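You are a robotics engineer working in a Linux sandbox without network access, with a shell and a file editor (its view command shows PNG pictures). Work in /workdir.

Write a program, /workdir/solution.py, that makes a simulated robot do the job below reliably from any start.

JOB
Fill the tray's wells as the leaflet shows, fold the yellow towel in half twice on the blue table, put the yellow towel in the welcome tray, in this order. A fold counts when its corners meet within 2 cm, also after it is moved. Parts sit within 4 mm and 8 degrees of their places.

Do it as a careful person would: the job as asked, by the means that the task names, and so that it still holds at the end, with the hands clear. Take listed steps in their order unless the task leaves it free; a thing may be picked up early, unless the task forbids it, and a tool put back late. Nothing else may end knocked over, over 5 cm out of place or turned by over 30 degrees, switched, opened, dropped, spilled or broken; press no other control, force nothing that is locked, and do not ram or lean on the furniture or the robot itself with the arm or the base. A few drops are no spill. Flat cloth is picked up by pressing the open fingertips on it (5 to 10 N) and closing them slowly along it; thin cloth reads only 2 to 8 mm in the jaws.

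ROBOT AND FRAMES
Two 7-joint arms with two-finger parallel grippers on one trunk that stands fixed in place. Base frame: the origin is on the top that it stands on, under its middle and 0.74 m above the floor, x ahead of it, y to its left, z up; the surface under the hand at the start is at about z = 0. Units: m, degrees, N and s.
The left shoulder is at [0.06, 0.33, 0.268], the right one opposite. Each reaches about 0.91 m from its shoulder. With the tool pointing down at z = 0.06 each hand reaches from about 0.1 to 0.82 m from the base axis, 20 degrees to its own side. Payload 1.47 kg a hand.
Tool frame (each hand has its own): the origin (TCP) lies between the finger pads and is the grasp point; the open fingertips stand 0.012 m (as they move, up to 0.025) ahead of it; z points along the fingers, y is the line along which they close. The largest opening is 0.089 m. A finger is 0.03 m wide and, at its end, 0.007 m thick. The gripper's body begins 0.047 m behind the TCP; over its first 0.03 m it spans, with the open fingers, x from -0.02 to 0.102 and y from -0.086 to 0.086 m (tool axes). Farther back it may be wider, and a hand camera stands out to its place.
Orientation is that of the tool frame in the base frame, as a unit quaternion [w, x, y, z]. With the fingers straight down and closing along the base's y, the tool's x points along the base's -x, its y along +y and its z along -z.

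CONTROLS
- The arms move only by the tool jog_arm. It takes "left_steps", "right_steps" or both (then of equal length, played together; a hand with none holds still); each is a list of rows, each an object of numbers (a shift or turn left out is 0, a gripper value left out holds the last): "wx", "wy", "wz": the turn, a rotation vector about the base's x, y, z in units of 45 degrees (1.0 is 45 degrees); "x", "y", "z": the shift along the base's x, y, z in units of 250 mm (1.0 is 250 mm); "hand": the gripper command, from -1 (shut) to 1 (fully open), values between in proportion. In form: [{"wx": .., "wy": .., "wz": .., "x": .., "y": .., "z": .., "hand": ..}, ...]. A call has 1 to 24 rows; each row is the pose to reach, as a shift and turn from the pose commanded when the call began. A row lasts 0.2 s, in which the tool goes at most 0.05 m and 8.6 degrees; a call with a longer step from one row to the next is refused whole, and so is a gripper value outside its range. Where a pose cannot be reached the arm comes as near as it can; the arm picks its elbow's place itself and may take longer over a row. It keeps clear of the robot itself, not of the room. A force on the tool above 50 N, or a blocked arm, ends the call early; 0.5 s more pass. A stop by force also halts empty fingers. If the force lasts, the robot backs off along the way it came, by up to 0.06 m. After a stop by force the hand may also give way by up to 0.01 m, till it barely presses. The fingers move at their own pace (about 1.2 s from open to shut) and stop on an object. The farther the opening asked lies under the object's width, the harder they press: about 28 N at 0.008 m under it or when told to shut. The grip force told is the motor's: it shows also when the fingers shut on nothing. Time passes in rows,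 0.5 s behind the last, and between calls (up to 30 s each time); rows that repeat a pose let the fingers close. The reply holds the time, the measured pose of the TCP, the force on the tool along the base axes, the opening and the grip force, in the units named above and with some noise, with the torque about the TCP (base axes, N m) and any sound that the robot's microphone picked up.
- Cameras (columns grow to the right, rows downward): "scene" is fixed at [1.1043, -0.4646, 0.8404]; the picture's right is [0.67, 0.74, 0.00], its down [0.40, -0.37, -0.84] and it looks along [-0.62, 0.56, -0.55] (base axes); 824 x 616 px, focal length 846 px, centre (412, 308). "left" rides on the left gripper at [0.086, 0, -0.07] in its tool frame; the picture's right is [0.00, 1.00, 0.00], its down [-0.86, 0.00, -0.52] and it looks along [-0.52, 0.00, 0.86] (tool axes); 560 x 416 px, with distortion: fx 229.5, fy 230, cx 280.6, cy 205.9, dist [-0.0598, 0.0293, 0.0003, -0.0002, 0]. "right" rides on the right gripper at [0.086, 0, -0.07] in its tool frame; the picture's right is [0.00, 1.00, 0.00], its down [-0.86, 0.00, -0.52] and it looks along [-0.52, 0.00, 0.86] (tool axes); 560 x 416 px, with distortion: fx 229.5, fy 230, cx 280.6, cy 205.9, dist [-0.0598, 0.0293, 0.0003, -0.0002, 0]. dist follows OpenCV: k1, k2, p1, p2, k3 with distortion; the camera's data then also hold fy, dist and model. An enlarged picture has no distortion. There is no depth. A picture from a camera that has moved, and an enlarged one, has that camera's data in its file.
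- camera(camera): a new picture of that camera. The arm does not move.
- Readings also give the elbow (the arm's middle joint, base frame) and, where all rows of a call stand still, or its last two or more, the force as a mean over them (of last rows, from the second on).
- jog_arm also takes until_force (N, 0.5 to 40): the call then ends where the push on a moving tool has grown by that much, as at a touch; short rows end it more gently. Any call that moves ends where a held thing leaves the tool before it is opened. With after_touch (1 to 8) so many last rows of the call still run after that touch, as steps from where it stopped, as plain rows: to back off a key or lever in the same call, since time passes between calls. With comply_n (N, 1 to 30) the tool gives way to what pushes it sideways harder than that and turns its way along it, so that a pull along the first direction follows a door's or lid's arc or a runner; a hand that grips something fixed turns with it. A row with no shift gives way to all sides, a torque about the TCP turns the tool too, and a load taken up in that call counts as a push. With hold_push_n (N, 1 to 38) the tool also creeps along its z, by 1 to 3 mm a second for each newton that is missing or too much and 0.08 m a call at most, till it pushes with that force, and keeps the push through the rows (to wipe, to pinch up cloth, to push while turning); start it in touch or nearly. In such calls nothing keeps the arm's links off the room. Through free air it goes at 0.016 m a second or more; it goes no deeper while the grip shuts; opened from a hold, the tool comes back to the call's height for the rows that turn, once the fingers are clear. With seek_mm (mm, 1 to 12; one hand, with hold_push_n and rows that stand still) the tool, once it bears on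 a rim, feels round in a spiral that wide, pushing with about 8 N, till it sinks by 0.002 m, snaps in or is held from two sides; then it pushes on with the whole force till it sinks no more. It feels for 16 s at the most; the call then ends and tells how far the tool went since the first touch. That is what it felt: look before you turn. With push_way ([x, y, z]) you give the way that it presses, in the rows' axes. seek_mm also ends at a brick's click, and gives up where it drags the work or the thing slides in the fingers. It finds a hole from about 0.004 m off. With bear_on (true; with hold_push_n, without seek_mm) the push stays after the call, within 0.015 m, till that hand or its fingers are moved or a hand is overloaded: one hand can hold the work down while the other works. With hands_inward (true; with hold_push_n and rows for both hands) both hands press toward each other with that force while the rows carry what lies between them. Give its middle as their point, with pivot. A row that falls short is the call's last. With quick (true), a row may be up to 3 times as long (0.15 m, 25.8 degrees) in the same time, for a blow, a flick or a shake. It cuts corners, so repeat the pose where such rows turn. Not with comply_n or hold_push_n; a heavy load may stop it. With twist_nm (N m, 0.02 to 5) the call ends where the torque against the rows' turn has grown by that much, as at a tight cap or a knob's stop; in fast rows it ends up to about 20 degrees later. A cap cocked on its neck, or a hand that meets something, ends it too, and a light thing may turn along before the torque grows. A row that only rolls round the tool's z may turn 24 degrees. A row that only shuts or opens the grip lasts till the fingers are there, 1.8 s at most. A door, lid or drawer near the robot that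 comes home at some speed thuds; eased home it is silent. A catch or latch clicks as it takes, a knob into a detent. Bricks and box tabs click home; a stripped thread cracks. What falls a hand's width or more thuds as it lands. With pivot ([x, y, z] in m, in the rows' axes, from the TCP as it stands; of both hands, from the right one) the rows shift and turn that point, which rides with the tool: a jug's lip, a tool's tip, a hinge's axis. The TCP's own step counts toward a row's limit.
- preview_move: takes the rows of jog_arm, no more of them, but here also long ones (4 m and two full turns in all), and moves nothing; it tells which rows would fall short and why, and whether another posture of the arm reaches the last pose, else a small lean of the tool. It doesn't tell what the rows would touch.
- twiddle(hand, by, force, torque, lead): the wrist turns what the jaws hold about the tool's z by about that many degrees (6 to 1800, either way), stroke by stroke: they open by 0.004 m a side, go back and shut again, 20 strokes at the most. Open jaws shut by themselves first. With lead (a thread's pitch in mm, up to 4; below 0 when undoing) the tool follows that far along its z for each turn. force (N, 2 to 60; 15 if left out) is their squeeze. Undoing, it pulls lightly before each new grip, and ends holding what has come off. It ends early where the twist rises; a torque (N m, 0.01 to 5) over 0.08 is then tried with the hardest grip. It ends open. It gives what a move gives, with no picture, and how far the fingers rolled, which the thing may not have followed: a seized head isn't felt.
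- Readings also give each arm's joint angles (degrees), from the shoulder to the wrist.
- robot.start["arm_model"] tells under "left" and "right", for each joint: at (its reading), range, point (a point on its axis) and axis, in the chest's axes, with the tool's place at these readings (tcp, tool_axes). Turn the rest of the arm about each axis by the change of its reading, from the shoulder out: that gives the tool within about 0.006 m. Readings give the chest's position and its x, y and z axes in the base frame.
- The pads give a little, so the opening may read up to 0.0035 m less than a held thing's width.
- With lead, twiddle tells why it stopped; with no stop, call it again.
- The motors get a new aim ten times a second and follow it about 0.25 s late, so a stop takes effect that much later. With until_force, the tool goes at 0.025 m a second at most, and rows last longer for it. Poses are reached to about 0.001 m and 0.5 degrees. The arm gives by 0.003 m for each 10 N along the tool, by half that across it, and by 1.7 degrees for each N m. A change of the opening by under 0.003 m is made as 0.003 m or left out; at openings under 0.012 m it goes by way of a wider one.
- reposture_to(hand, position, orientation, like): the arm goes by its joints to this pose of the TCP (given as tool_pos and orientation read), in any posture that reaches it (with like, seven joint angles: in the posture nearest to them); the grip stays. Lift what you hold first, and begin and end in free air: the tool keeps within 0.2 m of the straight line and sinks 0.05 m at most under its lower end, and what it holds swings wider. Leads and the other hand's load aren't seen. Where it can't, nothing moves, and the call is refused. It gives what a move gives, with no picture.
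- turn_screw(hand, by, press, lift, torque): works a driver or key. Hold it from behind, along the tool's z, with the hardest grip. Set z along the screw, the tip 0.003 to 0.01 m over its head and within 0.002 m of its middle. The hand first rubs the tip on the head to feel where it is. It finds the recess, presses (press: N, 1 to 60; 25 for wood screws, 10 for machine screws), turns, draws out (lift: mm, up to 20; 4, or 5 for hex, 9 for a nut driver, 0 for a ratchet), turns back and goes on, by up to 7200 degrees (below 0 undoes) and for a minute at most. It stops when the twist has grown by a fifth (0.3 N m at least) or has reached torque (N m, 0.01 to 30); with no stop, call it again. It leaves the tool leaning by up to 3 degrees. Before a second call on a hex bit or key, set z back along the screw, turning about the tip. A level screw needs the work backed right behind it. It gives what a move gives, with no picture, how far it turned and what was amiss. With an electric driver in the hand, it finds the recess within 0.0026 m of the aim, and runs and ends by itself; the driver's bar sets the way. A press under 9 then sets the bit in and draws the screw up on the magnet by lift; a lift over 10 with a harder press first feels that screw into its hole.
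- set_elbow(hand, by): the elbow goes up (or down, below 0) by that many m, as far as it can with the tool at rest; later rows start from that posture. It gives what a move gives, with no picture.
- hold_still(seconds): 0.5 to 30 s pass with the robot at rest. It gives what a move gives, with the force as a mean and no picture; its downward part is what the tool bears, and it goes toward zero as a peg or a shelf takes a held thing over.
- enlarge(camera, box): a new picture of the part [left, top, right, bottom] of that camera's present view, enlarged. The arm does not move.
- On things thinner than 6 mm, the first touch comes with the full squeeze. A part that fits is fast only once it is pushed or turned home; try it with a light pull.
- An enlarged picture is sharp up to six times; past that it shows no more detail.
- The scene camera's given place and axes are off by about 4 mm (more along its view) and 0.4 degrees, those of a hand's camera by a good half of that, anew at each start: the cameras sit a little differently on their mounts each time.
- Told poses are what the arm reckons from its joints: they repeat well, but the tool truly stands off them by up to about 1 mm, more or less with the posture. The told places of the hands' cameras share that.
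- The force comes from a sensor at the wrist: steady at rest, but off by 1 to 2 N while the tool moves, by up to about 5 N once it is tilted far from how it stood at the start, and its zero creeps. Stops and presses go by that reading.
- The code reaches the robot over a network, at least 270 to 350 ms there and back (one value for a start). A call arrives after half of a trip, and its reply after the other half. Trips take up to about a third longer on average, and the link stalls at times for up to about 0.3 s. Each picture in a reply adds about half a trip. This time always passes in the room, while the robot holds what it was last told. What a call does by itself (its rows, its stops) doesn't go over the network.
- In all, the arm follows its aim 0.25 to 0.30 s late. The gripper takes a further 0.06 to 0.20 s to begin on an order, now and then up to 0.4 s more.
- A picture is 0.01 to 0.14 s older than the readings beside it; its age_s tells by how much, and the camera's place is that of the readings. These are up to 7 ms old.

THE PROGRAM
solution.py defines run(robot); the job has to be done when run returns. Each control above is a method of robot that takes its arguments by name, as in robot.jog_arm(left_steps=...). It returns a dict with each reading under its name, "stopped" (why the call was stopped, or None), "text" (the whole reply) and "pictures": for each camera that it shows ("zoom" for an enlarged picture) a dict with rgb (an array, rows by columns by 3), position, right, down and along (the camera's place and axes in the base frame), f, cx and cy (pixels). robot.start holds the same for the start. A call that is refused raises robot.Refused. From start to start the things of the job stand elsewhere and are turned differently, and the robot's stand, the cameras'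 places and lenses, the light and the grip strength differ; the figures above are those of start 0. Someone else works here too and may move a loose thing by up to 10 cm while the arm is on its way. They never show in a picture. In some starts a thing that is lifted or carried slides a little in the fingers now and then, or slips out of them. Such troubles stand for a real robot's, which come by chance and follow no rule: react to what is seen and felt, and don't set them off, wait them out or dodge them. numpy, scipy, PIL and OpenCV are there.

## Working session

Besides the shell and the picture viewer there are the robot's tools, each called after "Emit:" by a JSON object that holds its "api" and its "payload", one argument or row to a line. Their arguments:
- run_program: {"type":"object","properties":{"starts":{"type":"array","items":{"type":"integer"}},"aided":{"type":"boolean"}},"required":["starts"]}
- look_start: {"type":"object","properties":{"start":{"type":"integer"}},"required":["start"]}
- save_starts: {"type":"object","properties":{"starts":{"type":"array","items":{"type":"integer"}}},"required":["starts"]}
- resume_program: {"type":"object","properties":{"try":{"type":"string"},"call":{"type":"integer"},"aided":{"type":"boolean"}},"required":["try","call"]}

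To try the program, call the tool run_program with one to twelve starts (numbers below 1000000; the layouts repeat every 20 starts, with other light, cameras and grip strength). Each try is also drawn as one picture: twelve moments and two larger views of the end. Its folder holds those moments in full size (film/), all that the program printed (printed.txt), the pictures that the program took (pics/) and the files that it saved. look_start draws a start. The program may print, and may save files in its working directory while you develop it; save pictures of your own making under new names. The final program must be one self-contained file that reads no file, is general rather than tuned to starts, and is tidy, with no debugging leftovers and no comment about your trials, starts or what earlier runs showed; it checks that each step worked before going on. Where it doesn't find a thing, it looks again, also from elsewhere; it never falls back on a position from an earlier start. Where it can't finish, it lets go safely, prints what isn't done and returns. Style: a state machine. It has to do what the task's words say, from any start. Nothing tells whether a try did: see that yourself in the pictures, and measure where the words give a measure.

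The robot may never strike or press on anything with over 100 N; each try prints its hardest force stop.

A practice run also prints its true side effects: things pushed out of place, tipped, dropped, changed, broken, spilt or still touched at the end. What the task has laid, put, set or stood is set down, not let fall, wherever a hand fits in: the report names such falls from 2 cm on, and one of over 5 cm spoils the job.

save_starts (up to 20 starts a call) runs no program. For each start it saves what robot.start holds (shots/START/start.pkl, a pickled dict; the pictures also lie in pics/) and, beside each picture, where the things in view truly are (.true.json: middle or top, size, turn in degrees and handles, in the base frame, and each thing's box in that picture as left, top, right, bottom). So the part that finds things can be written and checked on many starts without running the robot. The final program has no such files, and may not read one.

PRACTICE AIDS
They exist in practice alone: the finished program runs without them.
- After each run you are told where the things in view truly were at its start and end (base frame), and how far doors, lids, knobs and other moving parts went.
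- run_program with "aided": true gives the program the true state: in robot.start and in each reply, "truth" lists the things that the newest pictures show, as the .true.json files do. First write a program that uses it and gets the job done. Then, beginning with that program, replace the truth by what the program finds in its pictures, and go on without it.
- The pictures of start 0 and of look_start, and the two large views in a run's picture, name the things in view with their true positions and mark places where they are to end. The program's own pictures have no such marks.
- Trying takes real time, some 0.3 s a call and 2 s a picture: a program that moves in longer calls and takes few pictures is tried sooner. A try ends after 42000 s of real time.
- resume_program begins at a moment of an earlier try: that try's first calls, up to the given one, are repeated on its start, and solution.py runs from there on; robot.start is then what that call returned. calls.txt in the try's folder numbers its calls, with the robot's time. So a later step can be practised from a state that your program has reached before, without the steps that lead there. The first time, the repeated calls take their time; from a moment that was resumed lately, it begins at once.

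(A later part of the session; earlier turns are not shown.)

```bash
cd /workdir/dev; cat p2_view.py p3_things.py p3b_fit.py
```

```text
from p1_motion import *
#<
# ----------------------------------------------------------------------------
# Pictures
# ----------------------------------------------------------------------------

TABLE_FRONT = 0.51
CAMERA_IN_TOOL = np.array([0.086, 0.0, -0.07])


class Grid:
    """A raster on a level plane: columns along u, rows along v (u turned left)."""

    def __init__(self, middle, size, cell, angle=0.0):
        self.cell = cell
        self.axes = np.array([direction(angle), direction(angle + 90.0)])
        self.shape = (int(size[1] / cell) + 1, int(size[0] / cell) + 1)
        self.origin = np.asarray(middle, float)[:2] - (np.array(self.shape[::-1]) - 1) * cell / 2 @ self.axes

    def to_xy(self, cells):
        return self.origin + np.asarray(cells, float) * self.cell @ self.axes

    def to_cell(self, xy):
        return (np.asarray(xy, float)[..., :2] - self.origin) @ self.axes.T / self.cell

    def points(self, z):
        xy = self.to_xy(np.stack(np.meshgrid(np.arange(self.shape[1]), np.arange(self.shape[0])), -1))
        return np.dstack([xy, np.full(self.shape, z)])

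    def read(self, raster, xy):
        cells = self.to_cell(xy)
        return ndimage.map_coordinates(raster.astype(np.float32), [cells[..., 1], cells[..., 0]], order=1)


class View:
    """A picture with its camera. Colours are told relative to the table's blue."""

    def __init__(self, picture, mount=None, usual_table_colour=(108.0, 131.0, 151.0)):
        self.told_position = np.array(picture["position"], float)
        told = np.array([picture["right"], picture["down"], picture["along"]], float)
        self.told_axes = Rotation.from_matrix(told).as_matrix()
        self.focal = np.array([picture["f"], picture.get("fy", picture["f"])])
        self.centre = np.array([picture["cx"], picture["cy"]])
        self.dist = picture.get("dist")
        self.remount(np.zeros(6) if mount is None else mount)
        self.rgb = cv2.GaussianBlur(picture["rgb"].astype(np.float32), (0, 0), 0.7) + 4.0
        self.size = np.array(self.rgb.shape[1::-1])
        self.table_colour = self.find_table_colour(usual_table_colour)
        self.shades = (self.rgb / self.table_colour.mean()).astype(np.float32)
        red, green, blue = np.moveaxis(np.log(self.rgb / self.table_colour), 2, 0)
        # warmth, greenness and lightness; all three are 0 on the table
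        self.tones = np.dstack([red - blue, green - (red + blue) / 2, (red + green + blue) / 3]).astype(np.float32)
        self.likeness = {}

    def colour(self, *names):
        """For each pixel, how well it fits any of these colours."""
        if names not in self.likeness:
            self.likeness[names] = np.max([COLOURS[name](*np.moveaxis(self.tones, 2, 0)) for name in names], 0)
        return self.likeness[names]

    def remount(self, mount):
        """Corrects the told camera place by a shift (m) and a turn (degrees) in its own axes."""
        self.position = self.told_position + mount[:3] @ self.told_axes
        self.axes = turn(mount[3:]) @ self.told_axes

    def find_table_colour(self, usual):
        spots = Grid((0.25, 0.25), (0.5, 1.2), 0.008).points(0.0).reshape(-1, 3)
        colours = self.sample(self.rgb, spots[self.sees(spots)])
        colours = colours[(colours[:, 2] > 1.1 * colours[:, 0]) & (colours[:, 2] > 50)]
        return np.median(colours, 0) if len(colours) > 20 else np.array(usual)

    def project(self, points):
        local = (np.asarray(points, float) - self.position) @ self.axes.T
        plane = local[..., :2] / np.maximum(local[..., 2:], 1e-3)
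        if self.dist is not None:
            k1, k2, p1, p2, k3 = self.dist
            x, y = plane[..., 0], plane[..., 1]
            r = np.minimum(x * x + y * y, 4.0)
            plane = np.stack([x * k + 2 * p1 * x * y + p2 * (r + 2 * x * x),
                              y * k + p1 * (r + 2 * y * y) + 2 * p2 * x * y], -1)
        return plane * self.focal + self.centre - 0.5

    def rays(self, pixels):
        plane = (np.asarray(pixels, float) + 0.5 - self.centre) / self.focal
        if self.dist is not None:
            plane = cv2.undistortPoints(plane.reshape(-1, 1, 2), np.eye(3), np.array(self.dist, float)).reshape(plane.shape)
        return np.concatenate([plane, np.ones(plane.shape[:-1] + (1,))], -1) @ self.axes

    def on_level(self, pixels, z):
        rays = self.rays(pixels)
        return self.position + rays * ((z - self.position[2]) / np.minimum(rays[..., 2:], -1e-3))

    def sees(self, points, border=2):
        pixels = self.project(points)
        ahead = (np.asarray(points) - self.position) @ self.axes[2] > 0.02
        return ahead & np.all((pixels >= border) & (pixels <= self.size - 1 - border), -1)

    @staticmethod
    def read(image, pixels):
        flat = np.clip(pixels, -1e4, 1e4).astype(np.float32).reshape(-1, 2)
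        padded = np.zeros((-(-max(len(flat), 1) // 1024) * 1024, 2), np.float32)
        padded[:len(flat)] = flat
        values = cv2.remap(image, padded.reshape(-1, 1024, 2), None, cv2.INTER_LINEAR, borderMode=cv2.BORDER_REPLICATE)
        return values.reshape(len(padded), -1)[:len(flat)].reshape(pixels.shape[:-1] + image.shape[2:])

    def sample(self, image, points):
        return self.read(image, self.project(points))


def ramp(values, zero, one):
    return np.clip((values - zero) / (one - zero), 0.0, 1.0)


def band(values, low, high, soft):
    return ramp(values, low - soft, low) * ramp(values, high + soft, high)


# How well a pixel's warmth w, greenness g and lightness l fit each colour, from 0 to 1.
COLOURS = {
    "blue": lambda w, g, l: ramp(w, 0.3, 0.2) * band(g - 0.3 * np.minimum(w, 0) + 0.05 * np.maximum(l, 0), 0.052, 0.2, 0.025),
    "hollow": lambda w, g, l: COLOURS["blue"](w, g, l) * ramp(l, 0.2, -0.1),
    "green": lambda w, g, l: ramp(g, 0.18, 0.27) * ramp(w, 0.75, 0.6),
    "orange": lambda w, g, l: ramp(w, 1.15, 1.35) * ramp(g, 0.18, 0.11),
    "pink": lambda w, g, l: ramp(g, -0.075, -0.115) * band(w, 0.38, 0.68, 0.12),
    "brown": lambda w, g, l: ramp(g, 0.0, -0.04) * band(w, 0.85, 1.3, 0.2) * ramp(l, 0.2, 0.0),
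    "label": lambda w, g, l: band(g, -0.07, 0.03, 0.04) * band(w, 0.33, 0.6, 0.12),
    "white": lambda w, g, l: COLOURS["label"](w, g, l) * ramp(l, -0.5, 0.0),
    "oak": lambda w, g, l: band(w, 0.75, 1.6, 0.15) * band(g, -0.01, 0.11, 0.04),
    "yellow": lambda w, g, l: ramp(w, 0.6, 0.8) * ramp(g - 0.07 * w, 0.04, 0.08),
    "stripe": lambda w, g, l: band(w, 0.27, 0.7, 0.08) * band(g, -0.06, 0.2, 0.03) * ramp(l, -0.45, -0.25),
    "black": lambda w, g, l: ramp(l, -0.8, -1.0) * band(w, 0.1, 0.7, 0.1),
}


def disc(radius):
    return cv2.getStructuringElement(cv2.MORPH_ELLIPSE, (2 * int(radius) + 1,) * 2)


def largest_blob(mask):
    count, labels, stats, _ = cv2.connectedComponentsWithStats(mask.astype(np.uint8))
    if count < 2:
        return np.zeros(mask.shape, bool)
    return labels == 1 + np.argmax(stats[1:, cv2.CC_STAT_AREA])
from p2_view import *
#<
# ----------------------------------------------------------------------------
# The parts and the tray
# ----------------------------------------------------------------------------

TRAY_HALF = np.array([0.15, 0.16])
TRAY_RIM, WELL_TOP, TRAY_FLOOR = 0.034, 0.030, 0.006
WELL_ROW = -0.104            # the wells' x in the tray's frame
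BED_MIDDLE = 0.038           # the x of the towel's compartment


def lathe(profile):
    """Points of a body turned about z, from its (radius, z) profile in mm."""
    circle = direction(np.arange(0.0, 360.0, 7.5)).T
    return np.array([[*(radius * c), z] for radius, z in profile for c in circle]) / 1000


def bottle(radius, shoulder, neck, top, colour, cap_colour):
    """A bottle's body and cap, from its measures in mm."""
    body = [(radius, 0.0), (radius, shoulder), (0.7 * radius + 2.9, 0.4 * shoulder + 0.6 * neck), (9.6, neck)]
    return [(lathe(body), colour), (lathe([(9.1, neck), (9.1, top - 0.7), (8.4, top)]), cap_colour)]


def rounded_box(size, radius):
    """Points of a box with rounded edges that stands on z = 0, from its size in mm."""
    ways = np.array([unit(way) for way in itertools.product((0, 1, 2), repeat=3) if any(way)])
    corner = np.array(size) / 2 - radius + radius * ways
    points = np.vstack([corner * signs for signs in itertools.product((-1, 1), repeat=3)])
    return (points + [0, 0, size[2] / 2]) / 1000


class Part:
    """A part's shape (convex pieces with their colours) and its well. Its origin is under its foot."""

    def __init__(self, name, pieces, grip_height, well_y, well_half, step):
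        self.name, self.pieces, self.grip_height = name, pieces, grip_height
        self.well, self.well_half = np.array([WELL_ROW, well_y]), np.array(well_half)
        self.step = step         # it looks alike when turned by multiples of this angle
        self.points = np.vstack([points for points, _ in pieces])
        self.half = self.points.max(0)[:2]
        self.height = self.points[:, 2].max()
        self.is_round = step < 90
        self.middle = self.height / 2 * UP
        self.skin, self.normals, self.paints = self.sample_skin()

    def sample_skin(self):
        """Points all over the surface, their normals and the colours that each may have."""
        ways = Rotation.random(90, random_state=1).apply(UP) * [*self.half, self.height / 2]
        faces = ConvexHull(self.points).equations
        along = ways @ faces[:, :3].T
        reach = np.where(along > 1e-9, -(faces[:, 3] + faces[:, :3] @ self.middle) / np.maximum(along, 1e-9), np.inf)
        skin, normals = self.middle + 0.9 * reach.min(1)[:, None] * ways, faces[reach.argmin(1), :3]
        (body, colour), (_, top_colour) = self.pieces[0], self.pieces[-1]
        paints = []
        for point, normal in zip(skin, normals):
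            level = point[2] / body[:, 2].max()
            if level > 1 or normal[2] > 0.9:
                paints.append((top_colour,))
                point[:2] *= 0.75 if level > 1 else 1.0
            elif len(self.pieces) == 1 and abs(normal[1]) > 0.9 and level > 0.42 and abs(point[0]) < 0.018:
                paints.append(("label",))
            else:
                paints.append((colour, "label") if top_colour in ("white", "brown") and level > 0.35 else (colour,))
        return skin, normals, paints

    def width(self, across):
        return float(np.ptp(self.points @ across))

    def pillars(self, pose):
        """Upright cylinders that cover the part at this pose."""
        radius, spare = self.half[1], self.half[0] - self.half[1]
        spots = placed(pose, [[x, 0.0, z] for x in {-spare, 0.0, spare} for z in np.linspace(0.1, 0.9, 4) * self.height])
        top = placed(pose, self.points)[:, 2].max()
        return np.array([[x, y, radius + 0.001, top] for x, y, _ in spots])


# In the leaflet's order.
PARTS = [
    Part("tumbler", [(lathe([(27.4, 0), (28.1, 84.6)]), "blue"), (lathe([(25.7, 84.7)]), "hollow")],
         0.062, 0.1156, (0.0285, 0.0285), 15),
    Part("shampoo", bottle(15.4, 53.4, 61.0, 77.2, "green", "white"), 0.054, 0.0487, (0.0165, 0.0165), 15),
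    Part("gel", bottle(14.1, 60.6, 67.8, 84.2, "orange", "white"), 0.056, -0.0043, (0.0152, 0.0152), 15),
    Part("lotion", bottle(13.1, 67.5, 74.6, 91.2, "white", "brown"), 0.060, -0.0553, (0.014, 0.014), 15),
    Part("soap", [(rounded_box((48.4, 18.9, 61.3), 2.8), "pink")], 0.055, -0.1099, (0.0256, 0.0106), 180),
]


def seat(part, tray, spin=0.0):
    """The part's pose in its well."""
    return compose(tray, standing(at(part.well, TRAY_FLOOR), spin))


def is_upright(pose):
    return pose.R[2, 2] > 0.95
from p3_things import *
#<
# ----------------------------------------------------------------------------
# Fitting outlines to the edges in pictures
# ----------------------------------------------------------------------------

def hulls(view, part, pose):
    """The outlines of a part's pieces as (model points, pixels), the nearest piece first."""
    outlines = []
    for points, _ in sorted(part.pieces, key=lambda piece: np.linalg.norm(placed(pose, piece[0].mean(0)) - view.position)):
        pixels = view.project(placed(pose, points)).astype(np.float32)
        order = cv2.convexHull(pixels, clockwise=False, returnPoints=False)[:, 0]
        outlines.append((points[order], pixels[order]))
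    return outlines


def depth_inside(pixels, hull):
    """How far (px) each pixel lies inside a convex outline."""
    sides = np.roll(hull, -1, 0) - hull
    sides = sides / np.maximum(np.linalg.norm(sides, axis=1, keepdims=True), 1e-6)
    offsets = pixels[:, None] - hull
    return (sides[:, 0] * offsets[..., 1] - sides[:, 1] * offsets[..., 0]).min(1)


def beads(points, pixels, spacing):
    """Evenly spaced points of a closed outline, with their outward normals in the picture."""
    points, pixels = np.vstack([points, points[:1]]), np.vstack([pixels, pixels[:1]])
    way = np.concatenate([[0.0], np.cumsum(np.linalg.norm(np.diff(pixels, axis=0), axis=1))])
    marks = np.linspace(0, way[-1], int(np.clip(way[-1] / spacing, 12, 160)), endpoint=False)
    sides = np.diff(pixels, axis=0)[np.searchsorted(way, marks, "right") - 1]
    normals = sides[:, ::-1] * [1, -1] / np.maximum(np.linalg.norm(sides, axis=1, keepdims=True), 1e-6)
    return np.stack([np.interp(marks, way, column) for column in points.T], 1), normals


def uncovered(view, pose, points, normals, covers):
    pixels = view.project(placed(pose, points))
    keep = view.sees(placed(pose, points), 3)
    for hull in covers:
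        keep &= depth_inside(pixels, hull) < -1.5
    return points[keep], normals[keep]


def part_sketch(part):
    def sketch(view, pose):
        found, covers = [], []
        for points, pixels in hulls(view, part, pose):
            found.append(uncovered(view, pose, *beads(points, pixels, 2.5), covers))
            covers.append(pixels)
        return np.vstack([f[0] for f in found]), np.vstack([f[1] for f in found])
    return sketch


def well_rim(part):
    if part.is_round:
        flat = direction(np.arange(0.0, 360.0, 5.0)).T
    else:
        flat = np.array([[1, 1], [-1, 1], [-1, -1], [1, -1]])
    return np.hstack([part.well + flat * part.well_half, np.full((len(flat), 1), WELL_TOP)])


def wells_sketch(parts, in_the_way=()):
    """The rims of these parts' wells, less what the (part, pose) pairs hide."""
    def sketch(view, pose):
        covers = [pixels for thing in in_the_way for _, pixels in hulls(view, *thing)]
        found = []
        for part in parts:
            rim = well_rim(part)[::-1]
            found.append(uncovered(view, pose, *beads(rim, view.project(placed(pose, rim)), 2.0), covers))
        return np.vstack([f[0] for f in found]), np.vstack([f[1] for f in found])
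    return sketch


def find_edges(view, pixels, normals, reach, dark_inside):
    """Along each normal, the offset (px) and strength of the likeliest edge."""
    offsets = np.arange(-reach - 1.0, reach + 1.01, 0.5)
    profile = view.read(view.shades, pixels[:, None] + offsets[:, None] * normals[:, None])
    steps = profile[:, 2:] - profile[:, :-2]
    strength = np.maximum(steps.sum(2), 0.0) / 1.7 if dark_inside else np.linalg.norm(steps, axis=2)
    before, middle, after = strength[:, :-2], strength[:, 1:-1], strength[:, 2:]
    offsets = offsets[2:-2]
    merit = np.sqrt(middle) * ((middle >= before) & (middle > after)) * np.exp(-0.7 * (offsets / reach) ** 2)
    best = (np.arange(len(pixels)), merit.argmax(1))
    bend = np.maximum(2 * middle[best] - before[best] - after[best], 1e-6)
    between = np.clip((after[best] - before[best]) / (2 * bend), -0.5, 0.5)
    return offsets[best[1]] + 0.5 * between, middle[best] * (merit[best] > 0)


def nudged(pose, change, axes, pivot):
    """The pose shifted (mm) along and turned (degrees) about the columns of `axes`."""
    R = turn(axes @ change[3:])
    return Pose(pivot + R @ (pose.p - pivot) + axes @ change[:3] / 1000, R @ pose.R)


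def fit_outline(views, sketch, guess, slack, reaches, axes=np.eye(3), pivot=None, dark_inside=False):
    """Fits a pose to the edges. `slack` is how far (mm, degrees) it may be off along and about the axes.

    Returns the pose and the share of the outline that lies on an edge.
    """
    slack = np.array(slack, float)
    pivot = guess.p if pivot is None else pivot
    scaled, support = np.zeros(6), 0.0
    for reach in reaches:
        pose, matches = nudged(guess, scaled * slack, axes, pivot), []
        for view in views:
            points, normals = sketch(view, pose)
            if len(points) >= 6:
                pixels = view.project(placed(pose, points))
                px_per_mm = view.focal[0] / np.linalg.norm(placed(pose, points).mean(0) - view.position) / 1000
                offsets, strength = find_edges(view, pixels, normals, max(2.0, np.round(reach * px_per_mm)), dark_inside)
                matches.append((view, points, normals, pixels + offsets[:, None] * normals, np.minimum(strength / 0.05, 1.0)))
        if not matches:
            return guess, 0.0

        def misses(u):
            moved = nudged(guess, u * slack, axes, pivot)
            return np.concatenate([((view.project(placed(moved, points)) - edges) * normals).sum(1)
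                                   for view, points, normals, edges, _ in matches])

        trust = np.concatenate([match[4] for match in matches])
        tolerance = 0.4 + 0.25 * reach
        for _ in range(4):
            miss = misses(scaled)
            J = np.stack([(misses(scaled + 0.01 * e) - miss) / 0.01 for e in np.eye(6)], 1)
            weights = trust / (1 + (miss / tolerance) ** 2) ** 2
            scaled = scaled - np.linalg.solve(J.T @ (weights[:, None] * J) + np.eye(6), J.T @ (weights * miss) + scaled)
        support = float(np.mean(trust * (np.abs(misses(scaled)) < 1.0)))
    return nudged(guess, scaled * slack, axes, pivot), support


# The outline of an open fingertip as its hand's camera sees it: x, y beyond the pad's face, z (tool frame).
FINGERTIP = np.array([[0.015, 0.0079, 0.002], [0.015, 0.0079, 0.012], [0.015, 0.002, 0.012],
                      [0.0135, 0.0, 0.0115], [-0.0135, 0.0, 0.0115], [-0.0135, 0.0, -0.02]])


def find_mount(view, tool, opening):
    """How far a hand's camera sits off its told place, from where it sees the open fingertips."""
    def sketch(view, pose):
        found = []
        for side in (1, -1):
            corners = ((FINGERTIP + [0.0, opening / 2 + 0.0004, 0.0]) * [1, side, 1])[::side]
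            for a, b in zip(corners, corners[1:]):
                ends = view.project(placed(pose, [a, b]))
                count = int(np.linalg.norm(ends[1] - ends[0]) / 1.5)
                normal = unit(ends[1] - ends[0])[::-1] * [-1, 1]
                found += [(point, normal) for point in np.linspace(a, b, count + 2)[1:-1]]
        return tuple(map(np.array, zip(*found)))

    dimmed = copy.copy(view)
    dimmed.shades = np.minimum(view.shades, 0.6)
    fits = [fit_outline([dimmed], sketch, Pose(tool.p + tool.R @ start, tool.R), [4, 4, 4, 0.01, 0.01, 0.01],
                        (5, 3, 2, 1, 1), dark_inside=True)
            for start in ([0, 0, 0], [0.004, 0, 0], [-0.004, 0, 0], [0, 0.004, 0], [0, -0.004, 0], [0, 0, 0.005], [0, 0, -0.005])]
    seen, support = max(fits, key=lambda fit: fit[1])
    return view.told_axes @ (tool.p - seen.p), support
```

```bash
cd /workdir/dev; cat p3c_find.py p4_plan.py
```

```text
from p3b_fit import *
#<
# ----------------------------------------------------------------------------
# Finding the parts and the tray
# ----------------------------------------------------------------------------

def colour_scores(part, views, middles, turns):
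    """How well the pictures show the part at each of many poses; 1 is best."""
    skin = middles[:, None] + (part.skin - part.middle) @ turns.transpose(0, 2, 1)
    normals = part.normals @ turns.transpose(0, 2, 1)
    own = part.pieces[0][1]
    total, seen = np.zeros(len(middles)), np.full(len(middles), 0.15)
    for view in views:
        toward = view.position - middles
        facing = (normals @ (toward / np.linalg.norm(toward, axis=1, keepdims=True))[..., None])[..., 0]
        pixels = view.project(skin)
        visible = view.sees(skin) * (1 - view.read(view.colour("black"), pixels))
        weights = np.maximum(facing, 0.0)
        weights /= weights.sum(1, keepdims=True)
        fits = np.zeros(facing.shape)
        for paint in set(part.paints):
            these = [p == paint for p in part.paints]
            fits[:, these] = view.read(view.colour(*paint), pixels[:, these])
        rim = np.abs(facing) < 0.4
        halo = (view.sample(view.colour(own), skin + 0.011 * normals) * rim).sum(1) / np.maximum(rim.sum(1), 1)
        share = (weights * visible).sum(1)
        total += (weights * visible * fits).sum(1) - 0.8 * halo * share
        seen += share
    return total / seen


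def climb(score, middle, R, slack, rounds=5, count=160):
    """Improves a pose by trying random changes that get smaller; slack is in mm and degrees."""
    random, best = np.random.default_rng(0), -np.inf
    for k in range(rounds):
        changes = random.normal(size=(count, 6)) * slack * 0.65 ** k
        changes[0] = 0.0
        middles, turns = middle + changes[:, :3] / 1000, turn(changes[:, 3:]) @ R
        scores = score(middles, turns)
        middle, R, best = middles[scores.argmax()], turns[scores.argmax()], scores.max()
    return best, middle, R


def rests(part, fallen):
    """The ways in which a part can rest on a level top, as (orientation, height of its middle)."""
    ways = [([0, 0, 0], part.height / 2, 360 if part.is_round else 15, 180)]
    if fallen:
        ways += [([0, 90, 0], part.half[0], 20, 360), ([0, 180, 0], part.height / 2, 360 if part.is_round else 15, 180)]
        ways += [] if part.is_round else [([90, 0, 0], part.half[1], 20, 360)]
    return [(turn([0, 0, yaw]) @ turn(tip), height) for tip, height, step, span in ways for yaw in range(0, span, step)]


def refine_part(part, views, pose, free=False, reaches=(5, 3, 2, 1.5)):
    slack = [6, 6, 4, 6, 6, 6] if free else [6, 6, 0.3, 0.1, 0.1, 0.1 if part.is_round and is_upright(pose) else 8]
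    return fit_outline(views, part_sketch(part), pose, slack, reaches, pivot=placed(pose, part.middle))


def settle_part(part, views, pose, free=False):
    """The best of the outline fits that start at the pose and a little beside it."""
    away = unit(at(pose.p - views[0].position, 0.0))
    shifts = [by * away for by in (0.0, 0.005, -0.005, -0.01)] + [by * np.cross(UP, away) for by in (0.004, -0.004)]
    fits = [refine_part(part, views, Pose(pose.p + shift, pose.R), free) for shift in shifts]
    return max(fits, key=lambda fit: fit[1])[0]


def part_merit(part, views, pose):
    """How surely the part is at this pose, by colours and edges; above 0.3 it is there."""
    colours = colour_scores(part, views, placed(pose, [part.middle]), pose.R[None])[0]
    edges = fit_outline(views, part_sketch(part), pose, [0.01] * 6, (2,))[1]
    return max(colours, 0.0) * (0.35 + edges)


def find_part(part, views, spots, fallen=False):
    """The likeliest pose of a part over these spots of the table, and its merit."""
    def score(middles, turns):
        return colour_scores(part, views, middles, turns)

    hints = [cv2.dilate(view.colour(part.pieces[-1][1] if part.name == "lotion" else part.pieces[0][1]), disc(12))
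             for view in views]
    trials = []
    for R, height in rests(part, fallen):
        for lift in (0.0, 0.025) if fallen else (0.0,):
            middles = spots + (height + lift) * UP
            hinted = [view.sees(middles) * view.sample(hint, middles) for view, hint in zip(views, hints)]
            middles = middles[np.max(hinted, 0) > 0.7]
            if len(middles):
                scores = score(middles, np.tile(R, (len(middles), 1, 1)))
                trials += [(scores[k], middles[k], R, lift) for k in np.argsort(-scores)[:12]]
    trials.sort(key=lambda trial: -trial[0])
    tried, found = [], [(None, 0.0)]
    for _, middle, R, lift in trials:
        if len(tried) >= (7 if fallen else 3):
            break
        if any(np.linalg.norm(middle - m) < 0.02 and R[:, 2] @ S[:, 2] > 0.8 and abs(R[2, 1] - S[2, 1]) < 0.5
               for m, S in tried):
            continue
        tried.append((middle, R))
        for free in ([True] if lift else [False, True] if fallen else [False]):
            _, centre, S = climb(score, middle, R, np.array([6, 6, 8, 12, 12, 12] if free else [5, 5, 0, 0, 0, 10]))
            pose = settle_part(part, views, Pose(centre - S @ part.middle, S), free)
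            if placed(pose, part.points)[:, 2].min() > -0.006:
                found.append((pose, part_merit(part, views, pose) * (0.85 if free else 1.0)))
    return max(found, key=lambda entry: entry[1])


def level_search(view, image, points, weights, around, shifts, yaws):
    """The level pose near `around` at which the weighted points see the most in the image."""
    moves = np.array([[x, y, 0.0] for x in shifts[0] for y in shifts[1]])
    best = (-np.inf, around)
    for yaw in yaws:
        pose = Pose(around.p, turn([0.0, 0.0, yaw]) @ around.R)
        spots = placed(pose, points) + moves[:, None]
        scores = (view.sample(image, spots) * view.sees(spots)) @ weights / np.abs(weights).sum()
        scores -= 0.05 * np.linalg.norm(moves, axis=1) + 1e-4 * abs(yaw)
        if scores.max() > best[0]:
            best = (scores.max(), Pose(pose.p + moves[scores.argmax()], pose.R))
    return best


def steps(reach, step):
    return np.arange(-reach, reach + step / 2, step)


def tray_by_outline(view, around, reach, yaws):
    """The tray's pose within a few mm, from where the oak ends."""
    oak = (2 * view.colour("oak") - 1) * (1 - view.colour("black", "yellow"))
    along = np.linspace(-0.93, 0.93, 12)
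    square = np.array([way for t in along for way in ([1, t], [-1, t], [t, 1], [t, -1])])
    weights = np.repeat([1.0, -1.0], len(square))
    pose = around
    for gap, shifts, turns in ((0.014, (steps(reach[0], 0.012), steps(reach[1], 0.012)), yaws),
                               (0.005, (steps(0.015, 0.003),) * 2, steps(4, 1.0))):
        flat = np.vstack([square * (TRAY_HALF - gap), square * (TRAY_HALF + gap)])
        score, pose = level_search(view, oak, np.hstack([flat, np.full((len(flat), 1), 0.024)]), weights, pose, shifts, turns)
    return score, pose


def tray_by_wells(view, around, empty, in_the_way, reach):
    """The tray's pose from the rims of the empty wells, and the share of them that is seen there."""
    sketch = wells_sketch(empty, in_the_way)
    rim = sketch(view, around)[0][::3]
    if len(rim) < 6:
        return around, 0.0
    centres = np.array([at(part.well, WELL_TOP) for part in empty])
    outward = rim - centres[np.linalg.norm(rim[:, None] - centres, axis=2).argmin(1)]
    outward *= 0.0025 / np.linalg.norm(outward, axis=1, keepdims=True)
    pivot = rim.mean(0)
    shifted = compose(around, standing(pivot, 0.0))
    _, shifted = level_search(view, view.shades.mean(2), np.vstack([rim + outward, rim - outward]) - pivot,
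                              np.repeat([1.0, -1.0], len(rim)), shifted, (steps(reach, 0.0015),) * 2, steps(200 * reach, 1.0))
    guess = compose(shifted, standing(-pivot, 0.0))
    return fit_outline([view], sketch, guess, [3, 3, 0.8, 0.15, 0.15, 1], (2, 1, 1), pivot=shifted.p, dark_inside=True)


def find_tray(view, empty, in_the_way=(), last=None):
    """The tray's pose, or None. Without a last pose its empty wells tell which way it faces."""
    if last is None:
        score, rough = tray_by_outline(view, standing([0.27, 0.62, 0.0], 0.0), (0.15, 0.26), steps(45, 3.0))
        guesses = [compose(rough, standing(np.zeros(3), 90.0 * k)) for k in range(4)]
    else:
        score, rough = tray_by_outline(view, last, (0.12, 0.12), steps(24, 3.0))
        guesses = [rough]
    if not empty:
        return rough if score > 0.3 else None
    pose, support = max((tray_by_wells(view, guess, empty, in_the_way, 0.015) for guess in guesses), key=lambda fit: fit[1])
    return pose if support > 0.55 else None


def part_in_hand(part, view, tool, hold, felt=False):
    """The pose of a held part, which may have slid or swung between the pads, or None.

    With `felt`, a touch has just told how far down it hangs.
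    """
    downs = (0.0,) if felt else (0.0, 0.004, -0.004, 0.008, 0.012, -0.008, 0.016)
    trials = [(ahead, down, 0) for ahead in (0.0, 0.003, -0.003) for down in downs]
    trials += [(0.0, down, swing) for swing in (6, -6, 14, -14, 22, -22) for down in downs[:4]]
    best, best_support = None, 0.56
    for count, (ahead, down, swing) in enumerate(trials):
        moved = Pose(tool.p + tool.R @ [ahead, 0.0, 0.0] - down * UP, tool.R @ turn([0.0, swing, 0.0]))
        slack = [2.5, 1.0, 0.7 if felt else 4, 0.6, 5 if swing else 0.6, 0.3]
        pose, support = fit_outline([view], part_sketch(part), compose(moved, inverse(hold)), slack, (3, 2, 1, 1),
                                    axes=downward(heading(tool.R[:, 1]) + 90.0), pivot=tool.p)
        support -= 2 * abs(down) + 0.08 * bool(swing)
        if support > best_support:
            best, best_support = pose, support
        if best_support > 0.7 and count >= 3 * len(downs) - 1:
            break
    return best


def stands_in_well(part, view, tray):
    """Whether the picture shows the outline of the part where it stands out of its well."""
    def sketch(view, pose):
        points, normals = part_sketch(part)(view, pose)
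        shown = (points[:, 2] > WELL_TOP) & (view.sample(view.colour("black"), placed(pose, points)) < 0.5)
        return points[shown], normals[shown]

    fits = [fit_outline([view], sketch, seat(part, Pose(tray.p + shift, tray.R)), [2, 2, 0.5, 0.5, 0.5, 1], (3, 2, 1))
            for shift in 0.003 * np.array([[0, 0, 0], [1, 0, 0], [-1, 0, 0], [0, 1, 0], [0, -1, 0]])]
    return max(support for _, support in fits)
from p3c_find import *
#<
# ----------------------------------------------------------------------------
# Planning how a part is taken and set down
# ----------------------------------------------------------------------------

CLEAR_HEIGHT = 0.115         # what is higher than this passes over all parts
SPARE_OPENING = 0.022

# hold: the tool's pose in the part's frame; width: the part's in the jaws; goal: the pose where it is set down
Carry = namedtuple("Carry", "part hand hold width goal into_well")


def finger_balls(opening):
    levels = [(tip_reach(opening) - 0.006, 0.004, 0.006), (0.002, 0.006, 0.007), (-0.016, 0.01, 0.01), (-0.036, 0.02, 0.014)]
    return np.array([[x * (0.015 - radius), side * (opening / 2 + out), z, radius]
                     for z, out, radius in levels for side in (-1, 1) for x in (-1, 1)])


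def hand_room(tool, opening, pillars):
    """The least gap between the hand and the pillars or the furniture."""
    balls = np.vstack([finger_balls(opening), HAND_BALLS])
    points = placed(tool, balls[:, :3])
    gaps = np.minimum(pillar_gaps(points, pillars), furniture_gaps(points + 0.012 * UP))
    return float((gaps - balls[:, 3]).min())


def open_for(width):
    return min(width + SPARE_OPENING, 0.085)


def over(tool, lowest):
    """The tool raised so far that a point now at the height `lowest` is clear of all parts."""
    return raised(tool, CLEAR_HEIGHT - lowest)


def tip_height(tool):
    return placed(tool, [[-0.015, 0.0, 0.025], [0.015, 0.0, 0.025]])[:, 2].min()


def pick_path(tool):
    hover = over(tool, tip_height(tool))
    return [hover] + polyline([hover, tool, over(tool, 0.0)])


def set_path(tool):
    hover = over(tool, 0.0)
    return [hover] + line(hover, tool)


def holds(part, pose, hand, pillars):
    """Ways to take the part where it is, the best first, as (hold, width)."""
    lying = not is_upright(pose)
    floor = placed(pose, part.points)[:, 2].min()
    options = []
    for pitch in (55, -45, 45, 65, -35, 35) if lying else (0, -12, -24, 12, 24, 36, -36):
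        for spin in np.arange(0.0, 360.0, min(part.step, 90)):
            hold = Pose((0.55 * part.height if lying else part.grip_height) * UP, downward(spin, pitch))
            tool = compose(pose, hold)
            if abs(tool.R[2, 1]) > 0.13 or tool.R[2, 2] > -0.5:
                continue
            tool = raised(tool, max(0.0, floor + 0.002 - tip_height(tool)))
            width = part.width(hold.R[:, 1])
            room = hand_room(tool, open_for(width), pillars)
            wrist = abs(wrap(heading(tool.R[:, 1]) + 90.0 - azimuth(hand, tool.p)))
            if room > 0.0:
                merit = 4 * min(room, 0.014) - 1e-4 * wrist - 1e-3 * abs(abs(pitch) - 45 * lying) + 0.1 * width
                options.append((merit, compose(inverse(pose), tool), width))
    return [option[1:] for option in sorted(options, key=lambda option: -option[0])]


def well_goals(part, tray, hold, width, pillars):
    """Poses of the part in its well for this hold, those first that let the camera see the well."""
    if not -0.45 < hold.R[2, 0] < 0.25:
        return []
    options = []
    for spin in np.arange(0.0, 360.0, part.step):
        goal = seat(part, tray, spin)
        tool = compose(goal, hold)
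        room = hand_room(tool, width + 0.012, pillars)
        aside = abs(wrap(heading(tool.R[:, 1]) + 90.0 - heading(-tray.R[:, 1])))
        if room > 0.002:
            options.append((4 * min(room, 0.012) - 2e-4 * aside, goal))
    return [goal for _, goal in sorted(options, key=lambda option: -option[0])]


def table_goals(hold, hand, pillars):
    """Free places in the table's middle where the left hand can take a part well."""
    spots = Grid((0.31, -0.03), (0.2, 0.36), 0.02).points(0.0).reshape(-1, 3)
    room = np.minimum(pillar_gaps(spots, pillars), 0.085)
    goals = []
    for spot in spots[np.argsort(np.linalg.norm(spots - [0.33, 0.0, 0.0], axis=1) - 8 * room)[:4]]:
        for wrist in (0, 30, -30, 60, -60, 150, -150, 100, -100):
            goal = standing(spot, azimuth(hand, spot) + wrist - heading(hold.R[:, 1]) - 90.0)
            if hand_room(compose(goal, hold), 0.08, pillars) > 0.006:
                goals.append(goal)
    return goals


def carry_path(hand, take, put):
    lift, lower = pick_path(take), set_path(put)
    return lift + arc(hand, lift[-1], lower[0]) + lower[1:]


def plan_carry(body, part, pose, tray, pillars, shunned, aside=False):
    """Straight into the well if the left hand can do that, else (or if told `aside`) to a better place on the table."""
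    known = {}

    def can_set(hand, tool):
        key = (hand, *np.round(tool.p, 3), *np.round(tool.R.ravel(), 2))
        if key not in known:
            known[key] = not shunned(hand, tool) and body.can_do(hand, set_path(tool))
        return known[key]

    def options(hand, into_well):
        for hold, width in holds(part, pose, hand, pillars):
            tool = compose(pose, hold)
            goals = well_goals(part, tray, hold, width, pillars) if into_well else table_goals(hold, hand, pillars)
            if goals and not shunned(hand, tool) and body.can_do(hand, pick_path(tool)):
                feasible = (goal for goal in goals if can_set(hand, compose(goal, hold)))
                yield from (Carry(part, hand, hold, width, goal, into_well) for goal in itertools.islice(feasible, 3))

    ways = [(hand, False) for hand in sorted(HANDS, key=lambda hand: abs(np.linalg.norm(pose.p[:2] - SHOULDER[hand]) - 0.45))]
    if is_upright(pose) and not aside:
        ways.insert(0, ("left", True))
    for hand, into_well in ways:
        if np.linalg.norm(pose.p[:2] - SHOULDER[hand]) > 0.8:
            continue
        first = None
        for carry in itertools.islice(options(hand, into_well), 24):
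            if body.can_do(hand, carry_path(hand, compose(pose, carry.hold), compose(carry.goal, carry.hold))):
                return carry
            first = first or carry
        if first:
            return first
    return None
```

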